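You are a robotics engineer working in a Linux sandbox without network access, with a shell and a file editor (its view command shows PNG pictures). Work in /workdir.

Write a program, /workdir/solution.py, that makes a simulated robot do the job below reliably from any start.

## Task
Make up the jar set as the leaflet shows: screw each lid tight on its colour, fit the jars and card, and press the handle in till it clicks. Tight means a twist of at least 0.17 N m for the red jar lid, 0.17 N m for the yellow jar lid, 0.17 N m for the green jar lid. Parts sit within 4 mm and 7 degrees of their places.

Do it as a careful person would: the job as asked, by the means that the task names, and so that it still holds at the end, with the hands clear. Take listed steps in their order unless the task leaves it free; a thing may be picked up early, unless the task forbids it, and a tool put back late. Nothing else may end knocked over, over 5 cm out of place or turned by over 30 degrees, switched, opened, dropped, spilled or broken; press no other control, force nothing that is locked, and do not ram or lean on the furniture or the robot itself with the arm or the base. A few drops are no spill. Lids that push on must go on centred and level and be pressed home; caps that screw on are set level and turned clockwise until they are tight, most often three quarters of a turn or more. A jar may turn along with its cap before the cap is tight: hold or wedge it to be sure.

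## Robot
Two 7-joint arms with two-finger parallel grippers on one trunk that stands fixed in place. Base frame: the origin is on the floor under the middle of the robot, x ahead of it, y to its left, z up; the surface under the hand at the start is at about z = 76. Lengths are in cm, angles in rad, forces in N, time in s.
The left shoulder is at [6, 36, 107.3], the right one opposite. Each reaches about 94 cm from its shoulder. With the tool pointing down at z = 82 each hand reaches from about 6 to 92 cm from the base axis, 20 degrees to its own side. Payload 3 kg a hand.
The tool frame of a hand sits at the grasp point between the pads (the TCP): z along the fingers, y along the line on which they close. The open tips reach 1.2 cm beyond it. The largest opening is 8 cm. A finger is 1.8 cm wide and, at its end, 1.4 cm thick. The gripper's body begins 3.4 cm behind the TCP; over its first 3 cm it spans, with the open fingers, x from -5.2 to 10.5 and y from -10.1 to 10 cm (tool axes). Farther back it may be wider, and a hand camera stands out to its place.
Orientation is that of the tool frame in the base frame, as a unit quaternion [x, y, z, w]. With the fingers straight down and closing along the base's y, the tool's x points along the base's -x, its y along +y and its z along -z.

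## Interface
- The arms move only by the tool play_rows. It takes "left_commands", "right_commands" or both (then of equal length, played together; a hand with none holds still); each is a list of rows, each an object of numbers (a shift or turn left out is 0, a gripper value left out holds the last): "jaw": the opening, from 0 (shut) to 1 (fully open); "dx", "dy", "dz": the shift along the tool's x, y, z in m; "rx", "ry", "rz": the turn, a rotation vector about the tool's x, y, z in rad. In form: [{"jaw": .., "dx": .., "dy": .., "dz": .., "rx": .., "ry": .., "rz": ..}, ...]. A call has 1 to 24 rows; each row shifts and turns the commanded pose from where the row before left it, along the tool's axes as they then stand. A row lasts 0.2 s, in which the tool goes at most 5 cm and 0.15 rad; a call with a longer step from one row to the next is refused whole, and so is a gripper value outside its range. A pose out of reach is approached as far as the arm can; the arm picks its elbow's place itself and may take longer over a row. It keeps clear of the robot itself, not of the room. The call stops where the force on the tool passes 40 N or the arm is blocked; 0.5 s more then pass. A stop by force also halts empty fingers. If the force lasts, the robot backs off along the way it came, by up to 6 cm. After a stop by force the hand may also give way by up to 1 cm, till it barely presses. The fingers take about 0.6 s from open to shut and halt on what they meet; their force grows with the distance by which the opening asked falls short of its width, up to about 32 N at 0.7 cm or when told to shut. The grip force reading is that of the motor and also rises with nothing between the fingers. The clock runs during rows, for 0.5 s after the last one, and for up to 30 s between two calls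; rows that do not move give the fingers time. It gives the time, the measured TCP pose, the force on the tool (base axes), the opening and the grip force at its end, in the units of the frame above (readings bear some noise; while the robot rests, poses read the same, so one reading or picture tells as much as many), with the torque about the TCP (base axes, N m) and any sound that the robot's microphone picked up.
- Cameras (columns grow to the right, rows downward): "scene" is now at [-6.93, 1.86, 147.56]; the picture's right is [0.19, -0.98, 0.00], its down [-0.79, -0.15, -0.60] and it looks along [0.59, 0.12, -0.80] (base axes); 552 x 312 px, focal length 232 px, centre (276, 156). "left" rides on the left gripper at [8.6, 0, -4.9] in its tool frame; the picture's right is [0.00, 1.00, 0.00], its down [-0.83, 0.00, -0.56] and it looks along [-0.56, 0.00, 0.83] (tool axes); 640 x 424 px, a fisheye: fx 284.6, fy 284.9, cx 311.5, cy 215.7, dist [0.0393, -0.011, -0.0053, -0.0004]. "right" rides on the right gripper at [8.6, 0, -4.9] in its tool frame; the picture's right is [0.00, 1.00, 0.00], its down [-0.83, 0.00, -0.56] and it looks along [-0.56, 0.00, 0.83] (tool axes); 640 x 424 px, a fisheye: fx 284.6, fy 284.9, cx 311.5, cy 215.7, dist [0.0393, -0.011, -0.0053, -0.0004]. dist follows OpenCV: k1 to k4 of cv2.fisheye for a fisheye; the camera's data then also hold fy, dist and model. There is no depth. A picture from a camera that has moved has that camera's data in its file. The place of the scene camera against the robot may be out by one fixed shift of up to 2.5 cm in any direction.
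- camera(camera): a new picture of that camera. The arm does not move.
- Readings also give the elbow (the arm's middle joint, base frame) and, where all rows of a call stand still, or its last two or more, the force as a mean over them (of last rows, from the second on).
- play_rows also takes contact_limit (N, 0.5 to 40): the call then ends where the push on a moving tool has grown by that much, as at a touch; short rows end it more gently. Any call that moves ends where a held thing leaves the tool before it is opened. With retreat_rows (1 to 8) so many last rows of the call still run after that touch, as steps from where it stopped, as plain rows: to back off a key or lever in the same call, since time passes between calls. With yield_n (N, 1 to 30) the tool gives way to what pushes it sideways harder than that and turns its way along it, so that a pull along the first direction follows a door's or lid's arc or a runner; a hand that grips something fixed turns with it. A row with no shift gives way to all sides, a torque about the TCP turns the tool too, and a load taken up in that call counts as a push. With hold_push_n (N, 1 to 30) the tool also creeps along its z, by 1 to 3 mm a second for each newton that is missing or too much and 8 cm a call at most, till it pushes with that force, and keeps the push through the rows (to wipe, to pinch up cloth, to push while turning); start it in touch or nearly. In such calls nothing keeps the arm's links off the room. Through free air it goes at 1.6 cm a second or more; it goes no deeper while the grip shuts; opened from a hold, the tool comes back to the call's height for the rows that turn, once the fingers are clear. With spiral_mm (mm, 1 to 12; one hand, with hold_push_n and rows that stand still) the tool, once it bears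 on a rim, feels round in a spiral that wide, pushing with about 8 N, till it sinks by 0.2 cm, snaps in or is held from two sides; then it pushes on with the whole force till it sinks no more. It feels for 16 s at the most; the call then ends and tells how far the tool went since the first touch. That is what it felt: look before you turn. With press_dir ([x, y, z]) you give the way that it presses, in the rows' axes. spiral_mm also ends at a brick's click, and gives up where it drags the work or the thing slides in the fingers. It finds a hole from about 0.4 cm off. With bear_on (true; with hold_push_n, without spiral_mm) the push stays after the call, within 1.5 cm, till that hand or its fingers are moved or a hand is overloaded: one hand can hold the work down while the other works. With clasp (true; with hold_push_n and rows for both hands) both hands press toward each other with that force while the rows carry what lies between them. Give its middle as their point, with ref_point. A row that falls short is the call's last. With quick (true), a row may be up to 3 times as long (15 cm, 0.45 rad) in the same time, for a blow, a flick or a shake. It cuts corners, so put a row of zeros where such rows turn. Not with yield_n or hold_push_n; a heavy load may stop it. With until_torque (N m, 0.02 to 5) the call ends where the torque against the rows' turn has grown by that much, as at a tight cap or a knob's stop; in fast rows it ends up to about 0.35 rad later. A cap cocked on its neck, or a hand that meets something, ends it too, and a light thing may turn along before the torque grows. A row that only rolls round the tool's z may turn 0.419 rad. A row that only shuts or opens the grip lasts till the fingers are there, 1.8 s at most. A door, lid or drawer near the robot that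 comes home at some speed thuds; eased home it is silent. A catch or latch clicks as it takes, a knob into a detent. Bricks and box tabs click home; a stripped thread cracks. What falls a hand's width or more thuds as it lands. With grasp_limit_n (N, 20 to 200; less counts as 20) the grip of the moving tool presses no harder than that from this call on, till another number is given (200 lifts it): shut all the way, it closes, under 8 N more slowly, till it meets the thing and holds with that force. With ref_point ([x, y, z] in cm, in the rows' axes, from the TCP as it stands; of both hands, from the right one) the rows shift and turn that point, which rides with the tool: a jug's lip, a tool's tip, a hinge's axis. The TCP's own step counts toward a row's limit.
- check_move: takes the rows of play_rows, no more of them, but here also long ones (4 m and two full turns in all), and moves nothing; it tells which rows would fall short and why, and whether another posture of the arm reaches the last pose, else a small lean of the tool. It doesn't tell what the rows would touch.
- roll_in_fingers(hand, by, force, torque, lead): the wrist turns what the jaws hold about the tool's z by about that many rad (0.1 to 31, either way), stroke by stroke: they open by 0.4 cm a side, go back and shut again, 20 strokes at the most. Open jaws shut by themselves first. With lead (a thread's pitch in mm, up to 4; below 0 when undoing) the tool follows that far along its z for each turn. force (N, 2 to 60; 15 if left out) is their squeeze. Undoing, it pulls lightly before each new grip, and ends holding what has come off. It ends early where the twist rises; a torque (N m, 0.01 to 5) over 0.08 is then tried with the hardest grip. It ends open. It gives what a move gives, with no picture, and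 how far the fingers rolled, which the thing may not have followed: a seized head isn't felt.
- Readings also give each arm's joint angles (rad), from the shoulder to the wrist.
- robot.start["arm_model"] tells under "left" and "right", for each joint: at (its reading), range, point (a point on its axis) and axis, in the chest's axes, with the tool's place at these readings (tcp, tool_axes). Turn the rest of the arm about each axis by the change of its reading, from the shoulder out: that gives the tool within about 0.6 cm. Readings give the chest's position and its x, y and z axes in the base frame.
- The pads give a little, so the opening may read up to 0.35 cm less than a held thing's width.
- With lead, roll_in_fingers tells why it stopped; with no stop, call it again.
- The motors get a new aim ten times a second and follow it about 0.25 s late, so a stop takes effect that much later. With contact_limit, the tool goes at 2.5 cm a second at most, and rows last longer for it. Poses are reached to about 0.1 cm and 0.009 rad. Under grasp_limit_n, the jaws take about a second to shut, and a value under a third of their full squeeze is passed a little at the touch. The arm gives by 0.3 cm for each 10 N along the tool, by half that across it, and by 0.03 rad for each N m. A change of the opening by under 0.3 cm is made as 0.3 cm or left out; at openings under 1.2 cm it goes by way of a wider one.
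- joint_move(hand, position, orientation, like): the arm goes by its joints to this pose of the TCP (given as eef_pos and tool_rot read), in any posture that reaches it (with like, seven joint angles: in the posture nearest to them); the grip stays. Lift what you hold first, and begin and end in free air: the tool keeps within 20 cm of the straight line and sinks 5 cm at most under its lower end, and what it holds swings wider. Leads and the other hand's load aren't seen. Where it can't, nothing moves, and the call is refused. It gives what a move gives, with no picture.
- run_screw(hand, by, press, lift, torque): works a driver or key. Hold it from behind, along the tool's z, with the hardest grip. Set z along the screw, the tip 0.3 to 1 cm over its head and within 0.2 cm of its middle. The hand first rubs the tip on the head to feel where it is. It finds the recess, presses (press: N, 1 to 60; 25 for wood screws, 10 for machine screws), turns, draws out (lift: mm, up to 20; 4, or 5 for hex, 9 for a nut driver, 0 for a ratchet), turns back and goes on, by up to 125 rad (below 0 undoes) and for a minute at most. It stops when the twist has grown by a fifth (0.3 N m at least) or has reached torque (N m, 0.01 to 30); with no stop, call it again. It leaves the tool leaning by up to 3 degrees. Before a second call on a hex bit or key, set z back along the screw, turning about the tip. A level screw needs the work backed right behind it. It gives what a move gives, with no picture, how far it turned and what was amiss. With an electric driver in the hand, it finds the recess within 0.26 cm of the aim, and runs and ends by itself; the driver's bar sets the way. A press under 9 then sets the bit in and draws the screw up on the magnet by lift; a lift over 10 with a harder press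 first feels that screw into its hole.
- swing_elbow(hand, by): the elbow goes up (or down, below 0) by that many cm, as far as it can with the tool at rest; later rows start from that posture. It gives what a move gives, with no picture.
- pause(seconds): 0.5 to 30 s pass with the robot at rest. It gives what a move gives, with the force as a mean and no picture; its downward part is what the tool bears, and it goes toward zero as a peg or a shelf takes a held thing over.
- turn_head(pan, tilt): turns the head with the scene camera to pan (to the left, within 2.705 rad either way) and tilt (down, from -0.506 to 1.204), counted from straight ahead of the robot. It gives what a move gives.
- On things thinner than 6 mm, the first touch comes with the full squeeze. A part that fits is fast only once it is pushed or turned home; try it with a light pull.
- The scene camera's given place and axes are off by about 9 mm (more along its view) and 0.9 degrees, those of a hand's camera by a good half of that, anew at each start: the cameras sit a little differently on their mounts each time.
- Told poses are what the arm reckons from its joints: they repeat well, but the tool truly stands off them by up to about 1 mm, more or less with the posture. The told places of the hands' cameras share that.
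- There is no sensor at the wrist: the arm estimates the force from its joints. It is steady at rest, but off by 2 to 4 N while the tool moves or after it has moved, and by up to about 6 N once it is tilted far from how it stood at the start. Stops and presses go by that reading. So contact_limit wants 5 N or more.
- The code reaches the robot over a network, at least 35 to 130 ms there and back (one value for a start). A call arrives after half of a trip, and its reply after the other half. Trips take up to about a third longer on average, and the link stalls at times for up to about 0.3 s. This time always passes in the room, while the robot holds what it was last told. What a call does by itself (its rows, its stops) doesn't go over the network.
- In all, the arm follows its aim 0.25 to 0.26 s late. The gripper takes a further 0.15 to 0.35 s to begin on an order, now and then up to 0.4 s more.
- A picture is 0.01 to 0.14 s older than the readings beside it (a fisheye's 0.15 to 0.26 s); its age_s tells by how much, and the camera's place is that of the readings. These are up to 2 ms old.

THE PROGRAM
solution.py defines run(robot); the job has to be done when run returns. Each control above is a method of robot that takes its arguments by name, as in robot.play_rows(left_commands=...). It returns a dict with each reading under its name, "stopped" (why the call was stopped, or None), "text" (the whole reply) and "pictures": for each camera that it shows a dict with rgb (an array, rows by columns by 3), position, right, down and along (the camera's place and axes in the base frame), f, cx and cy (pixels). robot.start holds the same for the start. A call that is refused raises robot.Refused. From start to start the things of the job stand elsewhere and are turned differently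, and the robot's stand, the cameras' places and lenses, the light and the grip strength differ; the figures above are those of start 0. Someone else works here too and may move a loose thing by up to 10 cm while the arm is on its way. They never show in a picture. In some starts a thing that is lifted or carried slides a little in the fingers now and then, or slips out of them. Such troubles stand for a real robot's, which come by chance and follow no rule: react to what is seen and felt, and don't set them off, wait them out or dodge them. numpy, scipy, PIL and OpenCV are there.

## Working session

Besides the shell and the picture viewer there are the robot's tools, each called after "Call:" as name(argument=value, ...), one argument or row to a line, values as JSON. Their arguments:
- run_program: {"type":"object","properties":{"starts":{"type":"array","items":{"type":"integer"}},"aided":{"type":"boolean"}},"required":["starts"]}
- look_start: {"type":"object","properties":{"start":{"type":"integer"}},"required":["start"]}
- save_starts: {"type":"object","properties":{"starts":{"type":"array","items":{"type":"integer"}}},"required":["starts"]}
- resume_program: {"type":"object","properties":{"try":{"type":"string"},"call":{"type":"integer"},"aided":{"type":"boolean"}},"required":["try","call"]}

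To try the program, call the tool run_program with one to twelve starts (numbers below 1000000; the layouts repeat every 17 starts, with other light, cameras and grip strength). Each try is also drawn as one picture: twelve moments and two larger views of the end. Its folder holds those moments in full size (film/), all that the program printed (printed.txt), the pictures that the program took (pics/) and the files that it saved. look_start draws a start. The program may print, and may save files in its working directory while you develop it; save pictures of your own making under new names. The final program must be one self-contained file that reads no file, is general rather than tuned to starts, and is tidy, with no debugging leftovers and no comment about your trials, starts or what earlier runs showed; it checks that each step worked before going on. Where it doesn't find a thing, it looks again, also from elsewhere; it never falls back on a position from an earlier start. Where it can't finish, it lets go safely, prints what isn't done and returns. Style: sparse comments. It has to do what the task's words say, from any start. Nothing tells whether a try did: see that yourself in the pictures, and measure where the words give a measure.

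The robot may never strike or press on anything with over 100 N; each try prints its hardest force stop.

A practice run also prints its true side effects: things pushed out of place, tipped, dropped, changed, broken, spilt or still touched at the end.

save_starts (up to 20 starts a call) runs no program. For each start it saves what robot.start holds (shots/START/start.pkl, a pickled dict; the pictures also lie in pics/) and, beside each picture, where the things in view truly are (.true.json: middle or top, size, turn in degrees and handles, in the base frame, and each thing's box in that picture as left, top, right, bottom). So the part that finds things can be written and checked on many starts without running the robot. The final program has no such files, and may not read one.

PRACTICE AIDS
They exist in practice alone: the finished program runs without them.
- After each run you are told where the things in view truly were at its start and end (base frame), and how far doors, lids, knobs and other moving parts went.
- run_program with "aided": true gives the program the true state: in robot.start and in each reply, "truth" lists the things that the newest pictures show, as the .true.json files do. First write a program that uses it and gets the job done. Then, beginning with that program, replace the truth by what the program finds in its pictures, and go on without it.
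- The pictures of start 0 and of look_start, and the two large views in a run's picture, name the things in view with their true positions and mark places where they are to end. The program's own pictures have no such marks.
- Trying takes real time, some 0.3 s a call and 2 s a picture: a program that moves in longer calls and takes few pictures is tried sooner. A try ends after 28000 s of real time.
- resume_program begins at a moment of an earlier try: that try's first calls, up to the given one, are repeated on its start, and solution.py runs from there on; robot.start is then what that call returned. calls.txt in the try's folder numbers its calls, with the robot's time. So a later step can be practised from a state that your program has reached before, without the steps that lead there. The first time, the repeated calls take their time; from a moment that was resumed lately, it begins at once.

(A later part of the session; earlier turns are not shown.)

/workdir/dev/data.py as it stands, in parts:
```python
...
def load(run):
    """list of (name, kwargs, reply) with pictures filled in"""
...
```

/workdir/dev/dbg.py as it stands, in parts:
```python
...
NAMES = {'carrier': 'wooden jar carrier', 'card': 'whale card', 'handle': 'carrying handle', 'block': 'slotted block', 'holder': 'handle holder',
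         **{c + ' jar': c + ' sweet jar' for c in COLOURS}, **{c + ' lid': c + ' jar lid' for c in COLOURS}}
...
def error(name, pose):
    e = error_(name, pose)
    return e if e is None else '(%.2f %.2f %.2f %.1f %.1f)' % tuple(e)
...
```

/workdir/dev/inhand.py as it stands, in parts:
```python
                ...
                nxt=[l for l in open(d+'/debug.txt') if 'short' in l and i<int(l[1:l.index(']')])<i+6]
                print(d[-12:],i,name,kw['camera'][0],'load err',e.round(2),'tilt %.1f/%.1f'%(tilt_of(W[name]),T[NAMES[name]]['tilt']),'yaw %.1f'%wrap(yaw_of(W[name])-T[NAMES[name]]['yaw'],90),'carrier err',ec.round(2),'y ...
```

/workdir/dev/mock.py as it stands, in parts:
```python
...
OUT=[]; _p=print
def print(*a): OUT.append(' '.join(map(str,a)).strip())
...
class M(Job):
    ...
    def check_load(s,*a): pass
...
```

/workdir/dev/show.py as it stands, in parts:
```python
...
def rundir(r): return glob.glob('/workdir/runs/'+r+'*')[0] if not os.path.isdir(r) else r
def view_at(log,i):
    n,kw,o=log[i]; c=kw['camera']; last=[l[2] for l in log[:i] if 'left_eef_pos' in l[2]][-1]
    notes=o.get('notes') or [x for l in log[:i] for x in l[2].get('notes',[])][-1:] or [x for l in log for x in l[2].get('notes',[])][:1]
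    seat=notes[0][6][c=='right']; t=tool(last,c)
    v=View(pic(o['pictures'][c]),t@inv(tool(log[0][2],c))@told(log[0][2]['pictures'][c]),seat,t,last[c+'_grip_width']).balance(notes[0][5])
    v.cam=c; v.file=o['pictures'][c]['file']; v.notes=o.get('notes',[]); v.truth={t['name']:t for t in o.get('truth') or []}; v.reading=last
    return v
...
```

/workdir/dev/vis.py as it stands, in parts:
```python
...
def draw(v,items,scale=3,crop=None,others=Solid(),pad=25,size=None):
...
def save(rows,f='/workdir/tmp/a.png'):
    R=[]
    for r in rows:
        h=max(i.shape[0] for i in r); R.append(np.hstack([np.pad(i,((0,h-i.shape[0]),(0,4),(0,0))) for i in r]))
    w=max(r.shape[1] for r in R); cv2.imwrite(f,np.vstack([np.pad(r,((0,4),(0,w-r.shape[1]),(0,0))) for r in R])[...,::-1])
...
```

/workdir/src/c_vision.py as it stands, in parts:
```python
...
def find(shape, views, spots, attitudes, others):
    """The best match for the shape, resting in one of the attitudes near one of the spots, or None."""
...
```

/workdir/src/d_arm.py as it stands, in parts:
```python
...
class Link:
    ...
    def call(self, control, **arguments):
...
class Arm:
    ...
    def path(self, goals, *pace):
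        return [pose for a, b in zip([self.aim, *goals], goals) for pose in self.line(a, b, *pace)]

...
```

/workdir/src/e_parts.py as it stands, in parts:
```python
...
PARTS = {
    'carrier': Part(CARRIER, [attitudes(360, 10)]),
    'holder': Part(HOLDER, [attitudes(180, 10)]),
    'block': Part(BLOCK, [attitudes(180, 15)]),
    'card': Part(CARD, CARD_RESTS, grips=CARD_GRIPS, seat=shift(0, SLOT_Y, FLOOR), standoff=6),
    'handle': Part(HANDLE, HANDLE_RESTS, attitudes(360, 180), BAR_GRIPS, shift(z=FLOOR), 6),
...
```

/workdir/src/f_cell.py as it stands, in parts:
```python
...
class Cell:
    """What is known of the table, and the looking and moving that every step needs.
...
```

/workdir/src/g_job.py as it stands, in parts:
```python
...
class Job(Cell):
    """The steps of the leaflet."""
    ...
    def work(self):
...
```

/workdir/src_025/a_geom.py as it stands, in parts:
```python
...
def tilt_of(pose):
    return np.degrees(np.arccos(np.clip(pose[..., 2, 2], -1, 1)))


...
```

```bash
cd /workdir && for f in dbg rec mock resurvey show brief calls endtruth; do echo "## $f"; cat dev/$f.py; done
```

```text
## dbg


np.set_printoptions(precision=2, suppress=True, linewidth=200)
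NAMES = {'carrier': 'wooden jar carrier', 'card': 'whale card', 'handle': 'carrying handle', 'block': 'slotted block', 'holder': 'handle holder',
         **{c + ' jar': c + ' sweet jar' for c in COLOURS}, **{c + ' lid': c + ' jar lid' for c in COLOURS}}
LOG = open('debug.txt', 'w')
_print = print
def print(*a):
    s = ' '.join(map(str, a)); LOG.write('[%d] %s\n' % (len(REC.log) - 1, s)); LOG.flush()
    if not s.startswith(' '): _print('[%d]' % (len(REC.log) - 1), s)
def error(name, pose):
    e = error_(name, pose)
    return e if e is None else '(%.2f %.2f %.2f %.1f %.1f)' % tuple(e)
def error_(name, pose):
    t = REC.truth.get(NAMES[name])
    if not t: return None
    mid = {'carrier': (0, -0.91, 1.5), 'card': (0, 0, 2.3), 'handle': (0, 0, 6.4), 'block': (0, 0, .85), 'holder': (0, 0, 1.05)}.get(name, (0, 0, 3.65) if 'jar' in name else (0, 0, .8))
    per = 90 if 'jar' in name else 360 if name in ('carrier', 'card') else 180
    return np.r_[moved(pose, np.array(mid, float)) - t['centre'], 0 if 'lid' in name else wrap(yaw_of(pose) - t['yaw'], per), tilt_of(pose) - t['tilt']]
def check(job, tag, *names, seen=None, start=None):
    for n in names:
        was = job.where[n] if start is None else start
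        REC.log[-1][2].setdefault('notes', []).append((tag, n, was.copy(), seen and seen.pose, {k: v.copy() for k, v in job.where.items()}, job.board, [a.seat for a in job.arms], dict(job.riders)))
        print('  ', tag, n, 'was', error(n, was), *(('fit', error(n, seen.pose), 'sh %.2f n %d lk %.2f' % (seen.share, seen.count, seen.looks)) if seen else ()))
def screwlog(job, arm, name, angle):
    r = job.link.reading
    print('   screw %.0f z %.2f F %.0f T %.2f' % (angle, arm.pose[2, 3], r[arm.name + '_contact_force'][2], arm.torque), job.link.heard)
## rec

import pickle as _pk
class Recorder:
    def __init__(s, robot):
        s._r = robot; s.Refused = robot.Refused; s.start = robot.start; s.log = [('start', {}, s.slim(robot.start))]; s.truth = {}
        s.note(robot.start)
    def note(s, o):
        for t in o.get('truth') or []: s.truth[t['name']] = t
    def slim(s, o):
        o = dict(o); o['pictures'] = {c: {k: v for k, v in p.items() if k != 'rgb'} for c, p in o.get('pictures', {}).items()}
        return o
    def __getattr__(s, name):
        f = getattr(s._r, name)
        def call(**kw):
            try: o = f(**kw)
            except s.Refused as e:
                s.log.append((name, kw, {'refused': str(e), 'pictures': {}})); raise
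            s.log.append((name, kw, s.slim(o))); s.note(o)
            return o
        return call
_run = run
REC = None
def run(robot):
    global REC
    REC = Recorder(robot)
    try: _run(REC)
    finally: _pk.dump(REC.log, open('log.pkl', 'wb'))
## mock
import sys,glob,time,pickle; sys.path.insert(0,'/workdir/dev')
import data
for f in sorted(glob.glob('/workdir/src/[a-z]_*.py')): exec(compile(open(f).read(),f,'exec'))
np.set_printoptions(precision=1,suppress=True)
check=screwlog=overturn=lambda *a,**k:None
OUT=[]; _p=print
def print(*a): OUT.append(' '.join(map(str,a)).strip())
class Fake:
    class Refused(Exception): pass
    def __init__(s,start):
        s.start=start; s.r=dict(start); s.r['text']=''; s.r['stopped']=None; s.n=0
    def play_rows(s,**k):
        s.n+=1
        for h in('left','right'):
            for r in k.get(h+'_commands',[]):
                v=np.array([r.get(a,0) for a in('dx','dy','dz','rx','ry','rz')])*(100,100,100,1,1,1)
                assert np.linalg.norm(v[:3])<=5 and np.linalg.norm(v[3:])<=.15,v
                T=shift(*s.r[h+'_eef_pos']); T[:3,:3]=Rotation.from_quat(s.r[h+'_tool_rot']).as_matrix(); T=T@motion(v)
                s.r[h+'_eef_pos']=T[:3,3]; s.r[h+'_tool_rot']=Rotation.from_matrix(T[:3,:3]).as_quat()
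                if 'jaw' in r: s.r[h+'_grip_width']=max(r['jaw']*8,s.expect(T))
        return dict(s.r)
    def pause(s,**k): s.n+=1; return dict(s.r)
    def check_move(s,**k): return {'text':'','every row is in reach':1}
Arm.look=lambda s,b:None
CNT=[0]
def _tq(s):
    CNT[0]+=1; return 0.6 if CNT[0]%140>128 else 0
Arm.torque=property(_tq)
class M(Job):
    def survey(s):
        T=s.T; b=T['beige work board']; s.board=flat(*b['centre'][:2],76.9,b['yaw']+90)
        def P(n,mid):
            t=T[n]; return shift(*t['centre'])@spin('y',-t['tilt'] if t['tilt']<45 else 0)@spin('z',t['yaw'])@spin('x',90 if t['tilt']>45 else 0)@shift(*-np.array(mid))
        s.where={'carrier':P('wooden jar carrier',(0,-.91,1.5)),'holder':P('handle holder',(0,0,1.05)),'block':P('slotted block',(0,0,.85)),'card':P('whale card',(0,0,2.3)),'handle':P('carrying handle',(0,0,6.4))}
        for c in COLOURS: s.where[c+' jar']=P(c+' sweet jar',(0,0,3.65)); s.where[c+' lid']=P(c+' jar lid',(0,0,.8))
        s.k=0
    def confirm(s,name,*a,**k):
        return True
    def check_load(s,*a): pass
    def refit_riders(s,*a): pass
    def lower(s,arm,place,*a):
        s.move(arm,place@inv(arm.held)); s.link.heard="snap"; return 0
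if __name__=='__main__':
  for r in data.surveys():
    n=int(r.split('start')[1])
    if len(sys.argv)>1 and str(n) not in sys.argv[1:]: continue
    t0=time.time(); st=pickle.load(open(f'/workdir/shots/{n}/start.pkl','rb')); f=Fake(st); j=M(f); j.T=data.truths(data.load(r))
    def expect(T):
        for nm,p in j.where.items():
            q=moved(inv(p),T[:3,3])
            if 'lid' in nm and np.linalg.norm(q-(0,0,1.6))<.7: return 4.95
        for nm,p in j.where.items():
            for g in PARTS[nm].grips:
                if apart(p@g.pose,T)<.5 and not (nm=='carrier' and j.riders): return g.width
        return 0
    f.expect=expect; OUT.clear(); j.work()
    _p(n,'%.0fs %d calls'%(time.time()-t0,f.n),'; '.join(o.replace('way ','').replace('twist ','').replace('grip ','g').replace('left','L').replace('right','R') for o in OUT if not o.startswith(('short','pressed'))))
## resurvey
"""resurvey.py run-globs : the survey again on recorded pictures"""
import sys,glob,time; sys.path.insert(0,'/workdir/dev')
from show import *
for f in ('f_cell','g_job'): exec(compile(open(f'/workdir/src/{f}.py').read(), f, 'exec'))
NOTES=[]
def check(job,tag,*names,seen=None,start=None):
    if seen: NOTES.append('%s %.2f/%d/%.2f'%(names[0],seen.share,seen.count,seen.looks))
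def job_for(run):
    log=load(run)
    class R: start=dict(log[0][2],pictures={c:pic(p) for c,p in log[0][2]['pictures'].items()})
    j=Job(R); shots={'left':[],'right':[]}; last=log[0][2]
    for n,kw,o in log:
        if 'left_eef_pos' in o: last=o
        if n=='camera' and kw['camera']!='scene': shots[kw['camera']].append((o['pictures'][kw['camera']],last))
    def look_from(arm,pose):
        p,r=shots[arm.name].pop(0); t=tool(r,arm.name)
        return View(pic(p),t@arm.mount,arm.seat,t,r[arm.name+'_grip_width']).balance(j.board)
    j.look_from=look_from
    T={}
    for _,_,o in log[:32]:
        for t in o.get('truth') or []: T[t['name']]=t
    return j,T
if __name__=='__main__':
  for g in sys.argv[1:]:
    for run in sorted(glob.glob('/workdir/runs/'+g+'*')):
        t0=time.time(); j,T=job_for(run); NOTES.clear()
        try: j.survey()
        except IndexError: print(run,'too few'); continue
        E={n:error(n,p,T) for n,p in j.where.items() if NAMES[n] in T}
        print(run.split('/')[-1],'%.0fs'%(time.time()-t0),'missing',[n for n in PARTS if n not in j.where],'worst %.2f'%max(np.abs(e[:3]).max() for e in E.values()),NOTES,'card yaw %.0f'%yaw_of(j.where.get('card',np.eye(4))),flush=True)
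## show
"""show.py run cols scale call...  : pictures taken at these calls, with the fits noted there"""
import sys,glob; sys.path.insert(0,'/workdir/dev')
from vis import *
for f in ('d_arm','e_parts'): exec(compile(open(f'/workdir/src/{f}.py').read(), f, 'exec'))
def rundir(r): return glob.glob('/workdir/runs/'+r+'*')[0] if not os.path.isdir(r) else r
def view_at(log,i):
    n,kw,o=log[i]; c=kw['camera']; last=[l[2] for l in log[:i] if 'left_eef_pos' in l[2]][-1]
    notes=o.get('notes') or [x for l in log[:i] for x in l[2].get('notes',[])][-1:] or [x for l in log for x in l[2].get('notes',[])][:1]
    seat=notes[0][6][c=='right']; t=tool(last,c)
    v=View(pic(o['pictures'][c]),t@inv(tool(log[0][2],c))@told(log[0][2]['pictures'][c]),seat,t,last[c+'_grip_width']).balance(notes[0][5])
    v.cam=c; v.file=o['pictures'][c]['file']; v.notes=o.get('notes',[]); v.truth={t['name']:t for t in o.get('truth') or []}; v.reading=last
    return v
if __name__=='__main__':
    log=load(rundir(sys.argv[1])); cols=int(sys.argv[2]); sc=float(sys.argv[3]); I=[]
    for i in map(int,sys.argv[4:]):
        while log[i][0]!='camera': i-=1
        v=view_at(log,i); im=np.ascontiguousarray(draw(v,[(PARTS[n[1]].shape,n[3] if n[3] is not None else n[2]) for n in v.notes],sc))
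        cv2.putText(im,str(i),(5,18),0,.6,(255,255,0),2); I.append(im)
    save([I[k:k+cols] for k in range(0,len(I),cols)])
## brief
import sys,glob,re
for r in sys.argv[1:]:
  for d in sorted(glob.glob('/workdir/runs/'+r+'*')):
    print('==',d.split('/')[-1]); out=[]; sc=[]
    def flush():
        global sc
        if sc:
            tot=0;prev=0;L=[]
            for a,F,T in sc:
                tot+= a-prev if a>prev else a; prev=a; L.append((tot,F,T))
            out.append('tight@%d F%d max-early %.2f ['%(tot,L[-1][1],max([0]+[T for t,F,T in L if t<400]))+' '.join('%.2f'%T for t,F,T in L[-7:])+']'); sc=[]
    for l in open(d+'/debug.txt'):
        i,s=re.match(r'\[(\d+)\] (.*)',l).groups(); w=s.split()
        if w[0]=='screw': sc.append((float(w[1]),float(w[5]),float(w[7]))); continue
        if w[0]=='way':
            flush(); 
            if out: print('  ',' '.join(out))
            out=['[%s]'%i,' '.join(w[1:-3]).replace('left','L').replace('right','R').replace('grip ','g')]
        elif w[0]=='short': out.append(w[1])
        elif w[0] in('slid','pressed','drag','unwind','flip'): flush(); out.append('<'+' '.join(w)[:40]+'>')
        elif w[0]=='refound': flush(); out.append('<refound '+' '.join(w[1:]).replace('was ','')+'>')
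        elif not s.startswith(' '): flush(); out.append('!![%s] %s!!'%(i,s))
    flush(); print('  ',' '.join(out))
## calls
import sys; sys.path.insert(0,'/workdir/dev')
from data import *
log=load(glob.glob('/workdir/runs/'+sys.argv[1]+'*')[0])
for i in range(int(sys.argv[2]),min(int(sys.argv[3])+1,len(log))):
    n,kw,o=log[i]; h=[k for k in kw if k.endswith('commands')]; h=h[0].split('_')[0] if h else ''
    if n=='play_rows': print(i,h,len(kw[h+'_commands']),{k:v for k,v in kw.items() if 'comm' not in k},'t',o['time_s'],o[h+'_eef_pos'],'F',o[h+'_contact_force'],'w',o[h+'_grip_width'],(o['stopped'] or '')[:90],*[l for l in o['text'].split('\n') if l.startswith('heard')])
    elif n=='check_move': print(i,n,o['text'][:300])
    else: print(i,n,kw)
## endtruth
import sys,glob; sys.path.insert(0,'/workdir/dev')
from show import *
for d in [d for r in sys.argv[1:] for d in sorted(glob.glob('/workdir/runs/'+r+'*'))]:
    log=load(d); T={}
    for n,kw,o in log:
        for t in o.get('truth') or []: T[t['name']]=t
    if not T: continue
    c=T['wooden jar carrier']; C=flat(*c['centre'],c['yaw'])@shift(0,.91,-1.5)
    f=lambda n:' '.join('%.2f'%v for v in moved(inv(C),np.array(T[n]['centre'])))+' t%d y%d'%(T[n]['tilt'],wrap(T[n]['yaw']-c['yaw'],90))
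    print(d[-12:],'card',f('whale card'),'| handle',f('carrying handle'),'|',[f(k+' sweet jar').split(' ',2)[2] for k in COLOURS])
```

```bash
cd /workdir && timeout 550 python dev/resurvey.py 025 2>&1 | tail -20
```

```text
025_start103 17s missing [] worst 0.08 ['card 0.67/92/0.85', 'card 0.36/82/0.17', 'card 0.37/92/0.19', 'card 0.36/93/0.19', 'card 0.36/85/0.19', 'handle 0.82/346/0.87', 'handle 0.41/307/0.12', 'handle 0.39/291/0.07', 'red jar 0.34/34/0.02', 'red jar 0.24/28/0.02', 'red lid 0.32/79/-0.01', 'red lid 0.38/96/-0.01', 'yellow jar 0.22/21/0.00', 'yellow jar 0.26/27/-0.01', 'yellow lid 0.40/90/-0.01', 'yellow lid 0.42/93/-0.01', 'green jar 0.30/25/0.02', 'green jar 0.33/28/0.02', 'green lid 0.36/74/0.02', 'green lid 0.41/81/0.04'] card yaw -90
025_start109 18s missing [] worst 0.10 ['card 0.64/87/0.83', 'card 0.36/87/0.13', 'card 0.35/92/0.24', 'card 0.32/84/0.17', 'card 0.38/95/0.23', 'handle 0.85/345/0.84', 'handle 0.38/299/0.24', 'handle 0.37/297/0.20', 'red jar 0.27/21/0.01', 'red jar 0.20/19/-0.04', 'red lid 0.36/87/-0.01', 'red lid 0.33/79/-0.01', 'yellow jar 0.31/22/0.02', 'yellow jar 0.25/25/0.02', 'yellow lid 0.44/105/0.00', 'yellow lid 0.38/90/0.00', 'green jar 0.36/36/0.02', 'green jar 0.28/27/0.03', 'green lid 0.33/70/0.00', 'green lid 0.34/77/0.00'] card yaw -90
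025_start112 17s missing [] worst 0.12 ['card 0.67/91/0.81', 'card 0.42/101/0.10', 'card 0.35/93/0.10', 'card 0.40/98/0.10', 'card 0.33/78/0.10', 'handle 0.81/326/0.91', 'handle 0.41/279/0.32', 'handle 0.40/281/0.10', 'red jar 0.31/23/0.06', 'red jar 0.22/24/0.03', 'red lid 0.44/84/0.00', 'red lid 0.36/73/0.00', 'yellow jar 0.35/23/0.09', 'yellow jar 0.25/22/-0.02', 'yellow lid 0.41/85/0.00', 'yellow lid 0.36/75/-0.00', 'green jar 0.24/16/-0.04', 'green jar 0.25/18/-0.03', 'green lid 0.31/63/-0.02', 'green lid 0.32/66/-0.03'] card yaw -90
025_start113 20s missing [] worst 0.08 ['card 0.68/92/0.83', 'card 0.37/95/0.18', 'card 0.32/89/0.19', 'card 0.33/90/0.19', 'card 0.44/105/0.24', 'handle 0.85/344/0.90', 'handle 0.41/313/0.22', 'handle 0.40/307/0.20', 'red jar 0.22/22/0.03', 'red jar 0.28/27/0.04', 'red lid 0.40/99/-0.01', 'red lid 0.35/85/0.00', 'yellow jar 0.23/27/0.07', 'yellow jar 0.28/32/0.05', 'yellow lid 0.39/97/0.00', 'yellow lid 0.38/94/0.00', 'green jar 0.27/29/0.04', 'green jar 0.27/26/-0.00', 'green lid 0.43/95/0.00', 'green lid 0.46/100/0.00'] card yaw -90
025_start114 21s missing [] worst 0.09 ['card 0.61/83/0.83', 'card 0.39/78/0.03', 'card 0.39/88/0.07', 'card 0.38/86/0.07', 'card 0.38/80/0.05', 'handle 0.80/323/0.91', 'handle 0.44/335/0.22', 'handle 0.45/347/0.21', 'red jar 0.16/19/0.03', 'red jar 0.23/28/0.02', 'red lid 0.40/99/0.00', 'red lid 0.36/90/0.00', 'yellow jar 0.38/34/0.05', 'yellow jar 0.18/19/-0.02', 'yellow lid 0.36/91/0.00', 'yellow lid 0.36/89/-0.01', 'green jar 0.31/26/0.02', 'green jar 0.27/27/-0.01', 'green lid 0.41/86/0.00', 'green lid 0.37/77/0.00'] card yaw -90
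025_start115 19s missing [] worst 0.11 ['card 0.71/100/0.81', 'card 0.40/81/0.04', 'card 0.38/87/0.09', 'card 0.37/85/0.09', 'card 0.33/75/0.07', 'handle 0.80/313/0.88', 'handle 0.39/318/0.24', 'handle 0.40/316/0.23', 'red jar 0.40/31/0.11', 'red jar 0.18/22/-0.00', 'red lid 0.35/88/-0.01', 'red lid 0.37/91/-0.02', 'yellow jar 0.27/24/0.06', 'yellow jar 0.19/21/-0.00', 'yellow lid 0.36/88/0.00', 'yellow lid 0.38/93/0.00', 'green jar 0.28/26/0.01', 'green jar 0.22/22/0.00', 'green lid 0.36/75/0.00', 'green lid 0.37/81/0.00'] card yaw -90
025_start116 17s missing [] worst 0.09 ['card 0.67/91/0.85', 'card 0.50/92/0.02', 'card 0.45/94/0.08', 'card 0.42/85/0.04', 'card 0.37/84/0.07', 'handle 0.86/346/0.89', 'handle 0.32/163/0.25', 'handle 0.30/153/0.14', 'red jar 0.35/27/0.04', 'red jar 0.28/26/0.04', 'red lid 0.32/47/-0.00', 'red lid 0.30/43/0.00', 'yellow jar 0.24/29/0.03', 'yellow jar 0.20/23/0.06', 'yellow lid 0.39/62/0.00', 'yellow lid 0.35/48/0.00', 'green jar 0.30/24/-0.01', 'green jar 0.24/26/0.01', 'green lid 0.37/59/0.00', 'green lid 0.40/65/0.00'] card yaw -90
025_start117 17s missing [] worst 0.10 ['card 0.64/90/0.79', 'card 0.29/67/0.17', 'card 0.29/74/0.21', 'card 0.23/56/0.19', 'card 0.27/73/0.20', 'handle 0.80/330/0.90', 'handle 0.38/283/0.16', 'handle 0.37/283/0.22', 'red jar 0.18/17/0.00', 'red jar 0.23/20/0.08', 'red lid 0.29/61/0.00', 'red lid 0.27/55/0.01', 'yellow jar 0.19/21/-0.01', 'yellow jar 0.20/19/0.02', 'yellow lid 0.33/77/-0.01', 'yellow lid 0.35/80/-0.01', 'green jar 0.22/24/-0.00', 'green jar 0.17/22/0.04', 'green lid 0.27/68/0.00', 'green lid 0.29/72/0.00'] card yaw -89
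025_start118 18s missing [] worst 0.16 ['card 0.69/94/0.76', 'card 0.37/87/0.09', 'card 0.37/95/0.10', 'card 0.33/92/0.09', 'card 0.41/104/0.10', 'handle 0.87/309/0.95', 'handle 0.36/243/0.26', 'handle 0.37/267/0.17', 'red jar 0.22/25/0.05', 'red jar 0.24/30/0.02', 'red lid 0.38/78/0.00', 'red lid 0.38/77/-0.01', 'yellow jar 0.26/19/0.08', 'yellow jar 0.31/25/0.01', 'yellow lid 0.33/69/0.00', 'yellow lid 0.38/81/0.00', 'green jar 0.26/23/0.05', 'green jar 0.29/24/0.02', 'green lid 0.28/56/0.03', 'green lid 0.31/67/0.04'] card yaw -89
025_start119 18s missing [] worst 0.12 ['card 0.76/105/0.84', 'card 0.45/93/0.04', 'card 0.43/97/0.09', 'card 0.37/86/0.09', 'card 0.39/87/0.06', 'handle 0.86/303/0.94', 'handle 0.41/316/0.25', 'handle 0.45/350/0.24', 'red jar 0.21/25/0.03', 'red jar 0.22/25/-0.01', 'red lid 0.32/80/-0.02', 'red lid 0.41/101/-0.01', 'yellow jar 0.18/19/0.02', 'yellow jar 0.29/31/0.02', 'yellow lid 0.36/89/0.00', 'yellow lid 0.34/83/0.00', 'green jar 0.22/23/-0.02', 'green jar 0.23/21/0.01', 'green lid 0.34/71/0.00', 'green lid 0.37/81/0.00'] card yaw -90
025_start122 17s missing [] worst 0.12 ['card 0.59/81/0.81', 'card 0.33/78/0.14', 'card 0.33/83/0.15', 'card 0.34/96/0.14', 'card 0.35/89/0.14', 'handle 0.80/310/0.92', 'handle 0.35/261/0.25', 'handle 0.39/286/0.20', 'red jar 0.19/25/0.01', 'red jar 0.23/27/0.04', 'red lid 0.28/69/0.00', 'red lid 0.29/70/0.00', 'yellow jar 0.24/22/0.09', 'yellow jar 0.29/25/0.04', 'yellow lid 0.35/79/-0.01', 'yellow lid 0.32/73/-0.02', 'green jar 0.19/14/-0.03', 'green jar 0.27/23/0.01', 'green lid 0.38/80/0.00', 'green lid 0.29/62/0.00'] card yaw -90
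025_start124 18s missing [] worst 0.11 ['card 0.65/89/0.82', 'card 0.42/90/0.18', 'card 0.41/100/0.18', 'card 0.33/78/0.18', 'card 0.34/83/0.17', 'handle 0.81/299/0.94', 'handle 0.44/297/0.24', 'handle 0.44/299/0.24', 'red jar 0.25/21/0.03', 'red jar 0.38/30/0.09', 'red lid 0.45/103/0.06', 'red lid 0.44/100/0.07', 'yellow jar 0.32/27/0.01', 'yellow jar 0.26/25/-0.02', 'yellow lid 0.39/93/-0.02', 'yellow lid 0.43/101/0.01', 'green jar 0.22/26/0.00', 'green jar 0.20/24/0.01', 'green lid 0.40/94/-0.01', 'green lid 0.35/84/-0.02'] card yaw -90
```

```bash
cd /workdir && cat dev/vis.py dev/data.py; ls runs | tail -30; cat runs/025_start113/printed.txt | tail -40
```

```text
import sys, time; sys.path.insert(0,'/workdir/dev')
from data import *
for f in ('a_geom','b_shapes','c_vision'): exec(compile(open(f'/workdir/src/{f}.py').read(), f, 'exec'))
def tool(o,h):
    T=shift(*o[h+'_eef_pos']); T[:3,:3]=Rotation.from_quat(o[h+'_tool_rot']).as_matrix(); return T
def told(p):
    T=shift(*p['position']); T[:3,:3]=Rotation.from_matrix(np.stack([p[k] for k in ('right','down','along')],1)).as_matrix(); return T
def views_of(log, mounts=None):
    last=log[0][2]; out=[]
    for n,kw,o in log:
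        if 'left_eef_pos' in o: last=o
        for c,p in o['pictures'].items():
            hd=() if c=='scene' else (tool(last,c),last[c+'_grip_width'])
            tl=told(p) if c=='scene' else tool(last,c)@inv(tool(log[0][2],c))@told(log[0][2]['pictures'][c])
            v=View(pic(p),tl,np.eye(4) if not mounts or c not in mounts else mounts[c],*hd); v.truth={t['name']:t for t in o.get('truth') or []}; v.cam=c; v.first=n=='start'; v.file=p['file']; out.append(v)
    return out
def vec(T): return np.r_[T[:3,3],np.degrees(rotvec(T))]
def draw(v,items,scale=3,crop=None,others=Solid(),pad=25,size=None):
    im=cv2.imread(v.file)[...,::-1]
    E=[(Edges(s,p,v,0.2,others),s,p) for s,p in items]
    if crop:
        uv=v.project(np.vstack([moved(p,s.edges).reshape(-1,3) for s,p in items])); lo=np.clip(uv.min(0)-pad,0,[630,414]).astype(int); hi=np.clip(uv.max(0)+pad,lo+10,[640,424]).astype(int)
    else: lo=np.array([0,0]); hi=np.array(im.shape[1::-1])
    if size: scale=size/max(hi-lo)
    im=cv2.resize(im[lo[1]:hi[1],lo[0]:hi[0]],None,fx=scale,fy=scale,interpolation=cv2.INTER_CUBIC)
    for e,s,p in E:
        for a,b in moved(p,s.edges[e.index]):
            q=((v.project(np.array([a*.75+b*.25,a*.25+b*.75]))-lo+.5)*scale-.5)*16
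            cv2.line(im,tuple(q[0].astype(int)),tuple(q[1].astype(int)),(0,255,255),1,cv2.LINE_AA,4)
    return im[::-1,::-1] if v.cam!='scene' else im
def save(rows,f='/workdir/tmp/a.png'):
    R=[]
    for r in rows:
        h=max(i.shape[0] for i in r); R.append(np.hstack([np.pad(i,((0,h-i.shape[0]),(0,4),(0,0))) for i in r]))
    w=max(r.shape[1] for r in R); cv2.imwrite(f,np.vstack([np.pad(r,((0,4),(0,w-r.shape[1]),(0,0))) for r in R])[...,::-1])
np.set_printoptions(precision=2,suppress=True,linewidth=170)
NAMES={'carrier':'wooden jar carrier','card':'whale card','handle':'carrying handle','block':'slotted block','holder':'handle holder',**{c+' jar':c+' sweet jar' for c in COLOURS},**{c+' lid':c+' jar lid' for c in COLOURS}}
def error(name,pose,T):
    t=T[NAMES[name]]; mid={'carrier':(0,-0.91,1.5),'card':(0,0,2.3),'handle':(0,0,6.4),'block':(0,0,.85),'holder':(0,0,1.05)}.get(name,(0,0,3.65) if 'jar' in name else (0,0,.8))
    d=moved(pose,np.array(mid,float))-t['centre']; per=90 if 'jar' in name else 360 if name=='carrier' else 180
    return np.r_[d,0 if 'lid' in name else wrap(yaw_of(pose)-t['yaw'],per),tilt_of(pose)-t['tilt']]
import sys, glob, os, pickle, json, numpy as np, cv2
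def load(run):
    """list of (name, kwargs, reply) with pictures filled in"""
    d = run if os.path.isdir(run) else '/workdir/runs/' + run
    log = pickle.load(open(d + '/log.pkl', 'rb'))
    files = sorted((f for f in glob.glob(d + '/pics/*.png') if not os.path.basename(f).startswith('000_')), key=lambda f: int(os.path.basename(f).split('_')[0]))
    k = 0
    for name, kw, o in log:
        for c, p in o['pictures'].items():
            if name == 'start': f = d + f'/pics/000_{c}.png'
            else: f = files[k]; k += 1; assert c in f, (f, c)
            p['file'] = f
    return log
def pic(p):
    p = dict(p); p['rgb'] = cv2.imread(p['file'])[..., ::-1].copy(); return p
def surveys():
    return sorted(glob.glob('/workdir/runs/01[56]_start*'), key=lambda s: int(s.split('start')[1]))
def truths(log):
    T = {}
    for _, _, o in log:
        for t in o.get('truth') or []: T[t['name']] = t
    return T
016_start9
017_start0
018_start0
019_start0
020_start12
021_start7
022_start0
022_start1
022_start14
022_start5
023_start0
023_start5
024_start104
024_start105
024_start106
024_start107
024_start110
024_start111
025_start103
025_start109
025_start112
025_start113
025_start114
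025_start115
025_start116
025_start117
025_start118
025_start119
025_start122
025_start124
[129] red lid: it does not sit in its place
[154] red lid: it does not sit in its place
[284] yellow lid: it does not sit in its place
[427] green lid: it does not sit in its place
[541] card: it slipped from the fingers
[565] card: the card is not where it was seen
[629] card: the fingers closed to 0.0 cm
[676] card: the card is not to be seen
[707] card: the card is not to be seen
[738] card: the card is not to be seen
[784] card: the fingers closed to 0.0 cm
[831] card: the card is not to be seen
[862] card: the card is not to be seen
[893] card: the card is not to be seen
[924] card: the card is not to be seen
[955] card: the card is not to be seen
[986] card: the card is not to be seen
[1029] card: the card is not where it was seen
[1076] Not done: the card and what follows it.
```

```bash
cd /workdir && grep -n -B6 -A1 "does not sit in" runs/025_start113/debug.txt | head -60; python dev/show.py 025_start113 3 0.9 546 549 553
```

```text
64-[122]    screw 28 z 85.72 F 15 T 0.40 
65-[129]    confirm carrier was (-0.10 0.09 0.00 -0.2 0.0) fit (-0.12 0.08 0.00 -0.2 0.0) sh 0.90 n 53 lk 0.46
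66-[129]    refit red jar was (-0.03 -0.01 0.05 -1.3 0.0) fit (-0.08 0.02 0.05 -0.4 0.0) sh 1.00 n 19 lk 0.00
67-[129]    refit yellow jar was (-0.12 0.01 0.05 -0.6 0.0) fit (-0.09 0.03 0.05 0.1 0.0) sh 1.00 n 12 lk 0.00
68-[129]    refit green jar was (-0.16 -0.02 0.05 -0.3 0.0) fit (-0.07 0.03 0.05 -0.3 0.0) sh 0.00 n 0 lk 0.00
69-[129]    confirm red lid was (-0.02 0.02 -0.45 0.0 0.0) fit (-0.04 -0.04 -0.05 0.0 0.0) sh 0.96 n 23 lk 0.83
70:[129] red lid: it does not sit in its place
71-[130]    way red lid left 1.1 grip 0 twist -54 -4
--
78-[147]    screw 28 z 85.83 F 15 T 0.39 
79-[154]    confirm carrier was (-0.12 0.08 0.00 -0.2 0.0) fit (-0.08 0.09 0.00 -0.0 0.0) sh 0.95 n 57 lk 0.45
80-[154]    refit red jar was (-0.02 0.11 0.05 -0.2 0.0) fit (-0.04 0.12 0.05 0.0 0.0) sh 0.95 n 19 lk 0.00
81-[154]    refit yellow jar was (-0.05 0.03 0.05 0.3 0.0) fit (-0.04 0.03 0.05 0.4 0.0) sh 1.00 n 12 lk 0.00
82-[154]    refit green jar was (-0.14 -0.01 0.05 -0.1 0.0) fit (-0.05 0.04 0.05 -0.1 0.0) sh 0.00 n 0 lk 0.00
83-[154]    confirm red lid was (-0.07 0.07 -0.45 0.0 0.0) fit (-0.02 0.08 -0.03 0.0 0.0) sh 0.96 n 23 lk 0.85
84:[154] red lid: it does not sit in its place
85-[155]    way red lid left 1.1 grip 0 twist -54 -3
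--
166-[284]    confirm carrier was (-0.14 0.12 0.00 -0.4 0.0) fit (-0.09 0.19 0.00 -0.4 0.0) sh 0.86 n 89 lk 0.54
167-[284]    refit red jar was (-0.03 0.18 0.05 -0.1 0.0) fit (-0.05 0.13 0.05 -0.9 0.0) sh 1.00 n 9 lk 0.00
168-[284]    refit yellow jar was (-0.00 0.05 0.05 2.7 0.0) fit (-0.05 0.14 0.05 0.5 0.0) sh 1.00 n 15 lk 0.00
169-[284]    refit green jar was (0.03 0.10 0.05 0.7 0.0) fit (0.02 0.08 0.05 0.8 0.0) sh 1.00 n 12 lk 0.00
170-[284]    refit red lid was (-0.03 0.09 0.05 0.0 0.0) fit (-0.03 0.09 0.05 0.0 0.0) sh 0.93 n 14 lk 0.00
171-[284]    confirm yellow lid was (-0.01 -0.00 -0.45 0.0 0.0) fit (-0.07 0.14 0.05 0.0 0.0) sh 1.00 n 24 lk 0.83
172:[284] yellow lid: it does not sit in its place
173-[285]    way yellow lid left 1.1 grip 0 twist -61 -10
--
265-[427]    refit red jar was (-0.07 0.11 0.05 -1.7 0.0) fit (-0.02 0.20 0.05 -1.8 0.0) sh 0.75 n 6 lk 0.00
266-[427]    refit yellow jar was (-0.00 0.08 0.05 -4.8 0.0) fit (-0.07 0.12 0.05 -1.8 0.0) sh 0.89 n 8 lk 0.00
267-[427]    refit green jar was (-0.07 0.02 0.05 -0.4 0.0) fit (-0.08 0.03 0.05 -0.2 0.0) sh 0.90 n 18 lk 0.00
268-[427]    refit red lid was (-0.02 0.10 0.05 0.0 0.0) fit (-0.03 0.19 0.05 0.0 0.0) sh 0.00 n 0 lk 0.00
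269-[427]    refit yellow lid was (-0.05 0.03 0.05 0.0 0.0) fit (-0.04 0.04 0.05 0.0 0.0) sh 1.00 n 15 lk 0.00
270-[427]    confirm green lid was (0.01 -0.08 -0.45 0.0 0.0) fit (-0.07 -0.02 0.00 0.0 0.0) sh 1.00 n 24 lk 0.83
271:[427] green lid: it does not sit in its place
272-[428]    way green lid left 2.7 grip 0 twist -66 -20
```

View /workdir/tmp/a.png

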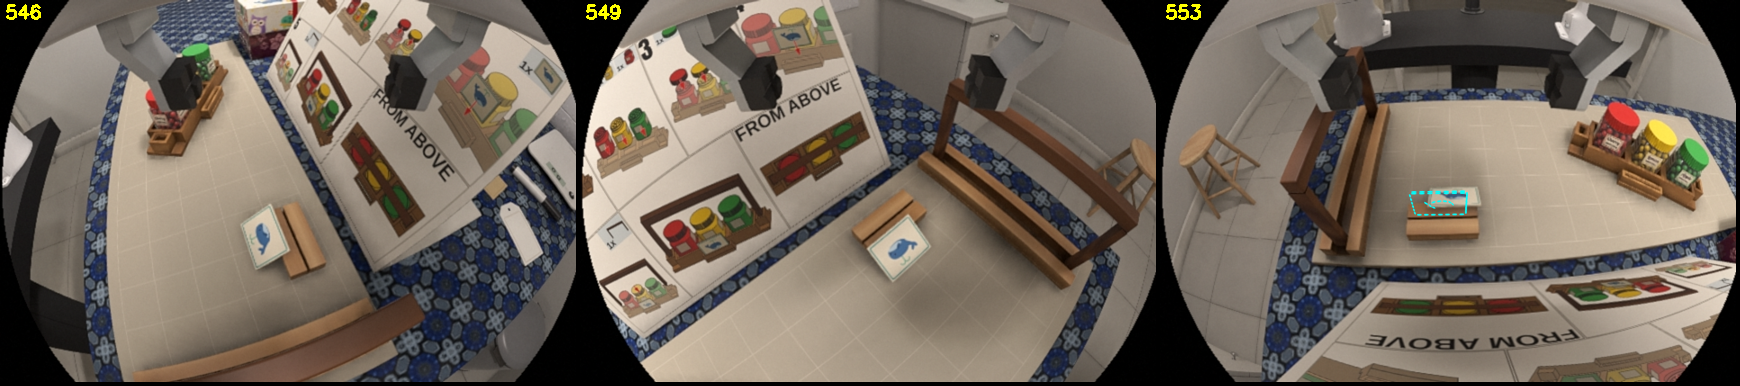

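```bash
cd /workdir && cat > dev/refind.py <<'EOF'
"""refind.py run name call...  : Cell.find on recorded pictures"""
import sys,glob,time; sys.path.insert(0,'/workdir/dev')
from show import *
for f in ('f_cell','g_job'): exec(compile(open(f'/workdir/src/{f}.py').read(), f, 'exec'))
def check(job,tag,*names,seen=None,start=None):
    if seen: print('  ',tag,names[0],'%.2f/%d/%.2f'%(seen.share,seen.count,seen.looks),'tilt %.1f'%tilt_of(seen.pose))
def job_at(log,i):
    note=[x for l in log[:i+1] for x in l[2].get('notes',[])][-1]
    j=Job.__new__(Job); j.where=dict(note[4]); j.board=note[5]; j.riders=dict(note[7]) if len(note)>7 else {}; j.arms=[]
    return j
if __name__=='__main__':
    log=load(rundir(sys.argv[1])); name=sys.argv[2].replace('_',' '); calls=list(map(int,sys.argv[3:]))
    views=[view_at(log,i) for i in calls]; j=job_at(log,calls[0]); t0=time.time()
    near=j.where.get(name)
    ok=j.find(name,views,near); print('found',ok,'%.1fs'%(time.time()-t0))
    T={}
    for v in views: T.update(v.truth)
    if ok:
        print(j.where[name]); 
        if NAMES[name] in T: print(T[NAMES[name]]['centre'],T[NAMES[name]]['yaw'],T[NAMES[name]]['tilt'],error(name,j.where[name],T))
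        save([[draw(v,[(PARTS[name].shape,j.where[name])],crop=True,size=500) for v in views]])
EOF
python dev/refind.py 025_start113 card 546 549 553; cp tmp/a.png tmp/b.png; python dev/refind.py 025_start114 card 489
```

```text
   confirm card 0.48/44/0.14 tilt 0.0
   confirm card 0.52/27/0.04 tilt 0.2
   confirm card 0.62/35/0.07 tilt 5.7
   confirm card 0.48/25/0.05 tilt 12.0
   confirm card 0.52/28/0.06 tilt 13.8
found True 1.4s
[[-0.    0.47 -0.88 68.98]
 [ 1.    0.    0.   -8.67]
 [ 0.   -0.88 -0.47 79.3 ]
 [ 0.    0.    0.    1.  ]]
[66.9, -8.7, 78.1] -90.0 119 [ 0.04  0.03  0.12 -0.28 -1.13]
   confirm card 0.00/0/0.00 tilt 0.0
   confirm card 0.78/28/0.89 tilt 11.9
   confirm card 0.75/27/0.89 tilt 11.9
   confirm card 0.81/30/0.89 tilt 11.5
   confirm card 0.94/34/0.89 tilt 12.2
found True 0.4s
[[-0.02  1.    0.04 54.01]
 [-0.98 -0.01 -0.21  3.84]
 [-0.21 -0.04  0.98 78.52]
 [ 0.    0.    0.    1.  ]]
[54.3, 3.4, 80.6] -91.0 12 [-0.19 -0.04  0.17  0.32  0.18]
```

View /workdir/tmp/b.png

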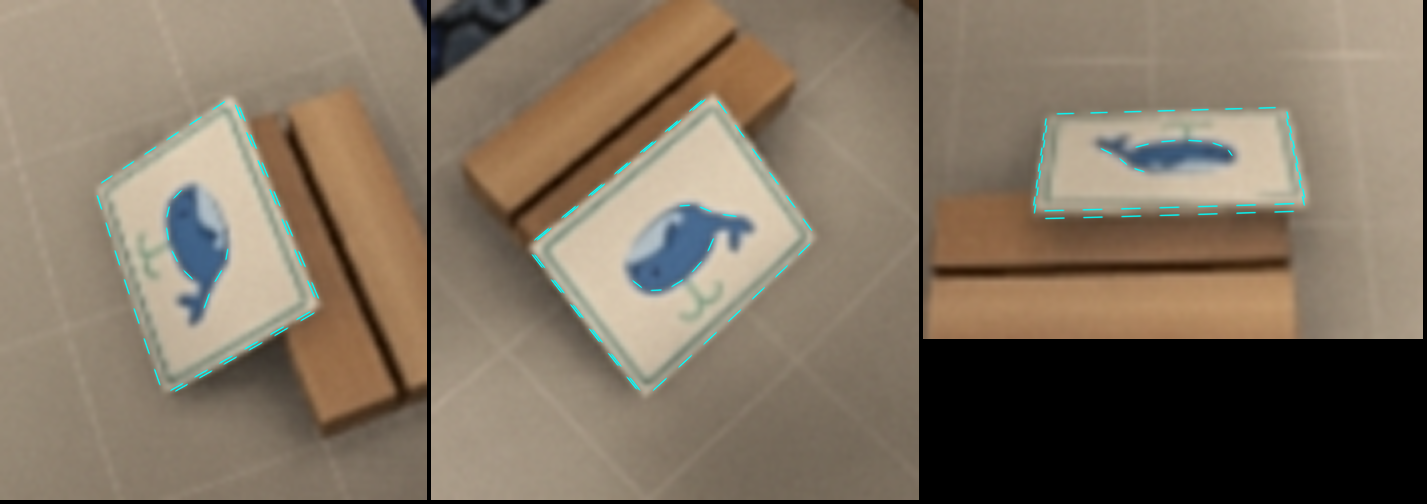

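View /workdir/tmp/a.png

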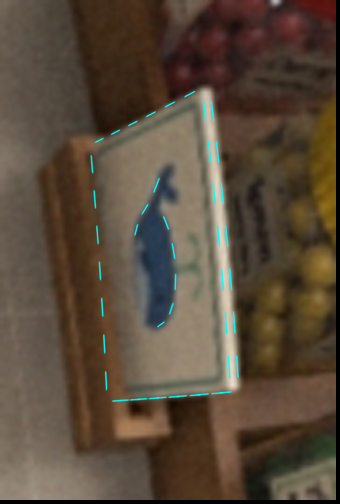

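```bash
cd /workdir && python - <<'EOF'
s=open('dev/mock.py').read()
s=s.replace("""    def check_load(s,*a): pass
""","""    def check_load(s,*a): pass
    def accept(s,*a): return True
    def seat_matches(s,*a): return []
""")
s=s.replace("Arm.look=lambda s,b:None\n","Arm.look=lambda s,b:None\nArm.push=property(lambda s:12.0)\n")
open('dev/mock.py','w').write(s)
EOF
timeout 570 python dev/mock.py 2>&1 | tail -30
```

```text
Trouble: the fingers closed to 0.0 cm

During handling of the above exception, another exception occurred:

Traceback (most recent call last):
  File "/workdir/dev/mock.py", line 59, in <module>
    f.expect=expect; OUT.clear(); j.work()
                                  ~~~~~~^^
  File "/workdir/src/g_job.py", line 380, in work
    if not self.persist(step, name):
           ~~~~~~~~~~~~^^^^^^^^^^^^
  File "/workdir/src/g_job.py", line 353, in persist
    self.recover(name, attempt, trouble.lost)
    ~~~~~~~~~~~~^^^^^^^^^^^^^^^^^^^^^^^^^^^^^
  File "/workdir/src/g_job.py", line 372, in recover
    self.search(lost)
    ~~~~~~~~~~~^^^^^^
  File "/workdir/src/f_cell.py", line 225, in search
    if self.find(name, views, near):
       ~~~~~~~~~^^^^^^^^^^^^^^^^^^^
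  File "/workdir/src/f_cell.py", line 195, in find
    self.seat_matches(name, views) + self.loose_matches(name, views, near))
                                     ~~~~~~~~~~~~~~~~~~^^^^^^^^^^^^^^^^^^^
  File "/workdir/src/f_cell.py", line 180, in loose_matches
    if (seen := find(self.shape(name), views, spots, rests, self.things(name)))]
                ~~~~^^^^^^^^^^^^^^^^^^^^^^^^^^^^^^^^^^^^^^^^^^^^^^^^^^^^^^^^^^
  File "/workdir/src/c_vision.py", line 277, in find
    uvs = [view.project(core) for view in views]
           ^^^^^^^^^^^^
AttributeError: 'NoneType' object has no attribute 'project'
```

```bash
cd /workdir && python - <<'EOF'
s=open('dev/mock.py').read()
s=s.replace("""f.expect=expect; OUT.clear(); j.work()""","""f.expect=expect; OUT.clear()
    try: j.work()
    except Exception as e: OUT.append('EXC '+repr(e))""")
open('dev/mock.py','w').write(s)
EOF
timeout 570 python dev/mock.py 2>&1 | tail -30
```

```text
0 1s 391 calls red jar L 0.8 g0 -52 -21; yellow jar L 0.8 g0 28 -15; green jar L 0.9 g0 31 -9; red lid R 1.3 g0 64 44; yellow lid L 1.0 g0 50 30; green lid L 0.9 g0 77 36; card L 0.6 g0 -3 -9; handle R 0.9 g0 -59 3
1 2s 402 calls red jar L 1.1 g0 58 58; yellow jar L 1.1 g0 46 60; green jar L 2.1 g11 28 79; red lid L 1.2 g0 93 103; yellow lid L 1.3 g0 96 105; green lid L 2.1 g0 110 106; drag 0.0 L [  0. -12.] 50; card R 2.0 g12 25 -37; handle R 1.7 g0 -57 -30
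2 1s 387 calls red jar L 1.1 g0 73 63; yellow jar L 1.1 g0 -8 -22; green jar L 2.2 g19 60 -37; red lid L 1.1 g0 57 18; yellow lid L 1.6 g0 66 23; green lid L 1.2 g0 74 28; card R 1.2 g12 25 4; handle R 2.6 g1 -58 12
3 1s 387 calls red jar L 0.7 g0 -57 -34; yellow jar L 0.6 g0 34 58; green jar L 0.5 g18 75 45; red lid L 1.2 g0 102 101; yellow lid L 0.8 g0 85 103; green lid L 0.7 g0 106 105; card L 2.1 g0 -8 -134; handle L 1.0 g0 94 58
4 1s 389 calls red jar L 0.9 g0 -38 -32; yellow jar L 1.0 g0 -4 -26; green jar L 1.1 g0 -49 -21; red lid L 0.9 g0 7 13; yellow lid L 0.9 g0 29 19; green lid L 1.1 g0 9 24; card R 1.6 g12 21 1; handle L 3.7 g2 -90 -23
5 1s 428 calls red jar L 1.4 g5 117 -37; red jar L 0.8 g0 -24 -33; yellow jar L 1.3 g0 -2 56; green jar L 1.4 g0 88 55; red lid L 1.2 g0 100 102; yellow lid L 1.3 g0 96 101; green lid L 1.3 g0 97 100; drag 0.0 L [-3.  0.] 0; card R 2.5 g16 -157 -86; drag -6.5 L [ 0. -4.] 0; handle R 2.7 g1 -63 -91
6 1s 385 calls red jar L 0.6 g0 45 65; yellow jar L 0.8 g0 81 63; green jar L 0.9 g0 43 61; red lid L 1.0 g0 7 110; yellow lid L 0.8 g0 110 108; green lid L 2.2 g0 126 106; card L 1.0 g0 -8 72; handle L 1.4 g0 93 63
7 2s 406 calls red jar L 0.9 g0 84 75; yellow jar R 1.5 g0 -48 -0; green jar L 1.1 g0 9 -27; red lid R 1.2 g0 63 49; yellow lid R 0.9 g0 33 45; green lid L 1.0 g0 -5 18; drag 0.0 L [ 0. -0.] -50; card L 2.6 g0 -4 113; handle R 0.9 g0 -56 -50
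8 1s 387 calls red jar L 1.1 g0 -29 -25; yellow jar L 1.5 g0 49 -20; green jar L 2.9 g0 -21 -16; red lid L 1.5 g0 19 20; yellow lid L 1.2 g0 25 25; green lid R 2.0 g0 4 63; card R 0.9 g12 29 9; handle R 3.4 g1 -53 16
9 1s 387 calls red jar L 1.2 g0 -14 -27; yellow jar L 1.1 g0 -23 -22; green jar L 3.4 g19 51 -37; red lid L 1.2 g0 61 18; yellow lid L 1.6 g0 70 23; green lid R 2.3 g0 62 61; card R 1.0 g12 27 7; handle R 4.3 g1 -55 15
10 1s 393 calls red jar L 1.2 g0 75 71; yellow jar R 1.7 g0 -57 -82; green jar L 1.5 g0 16 77; red lid L 1.9 g0 111 116; yellow lid R 2.0 g0 -69 -37; green lid L 2.1 g0 -28 122; card R 3.0 g12 22 -87; handle R 1.1 g0 -60 -82
11 1s 402 calls red jar L 0.9 g0 -33 -49; yellow jar L 1.1 g0 -50 -55; green jar L 1.0 g0 -46 -61; red lid L 0.9 g0 2 -4; yellow lid L 0.9 g0 -13 -10; drag -0.0 L [-3.  0.] 0; green lid L 1.6 g0 -51 -15; card L 4.0 g8 -10 129; handle R 2.7 g1 -61 -23
12 1s 387 calls red jar L 0.8 g0 -40 -19; yellow jar L 1.0 g0 -58 -13; green jar L 1.0 g0 -45 -8; red lid L 0.7 g0 11 26; yellow lid L 0.8 g0 26 32; green lid L 1.1 g0 64 37; card R 0.9 g12 26 2; handle R 1.0 g0 -53 8
13 1s 391 calls red jar L 1.2 g1 74 69; yellow jar L 1.0 g0 -34 -18; green jar R 1.3 g0 -6 14; red lid L 1.3 g0 65 22; yellow lid L 0.9 g0 22 27; green lid L 1.3 g0 23 32; card R 1.1 g12 26 4; handle R 1.1 g0 -55 9
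14 0s 17 calls drag -3.3 L [ 9. 20.] 0; red jar: the fingers closed to 0.0 cm; EXC AttributeError("'NoneType' object has no attribute 'project'")
```

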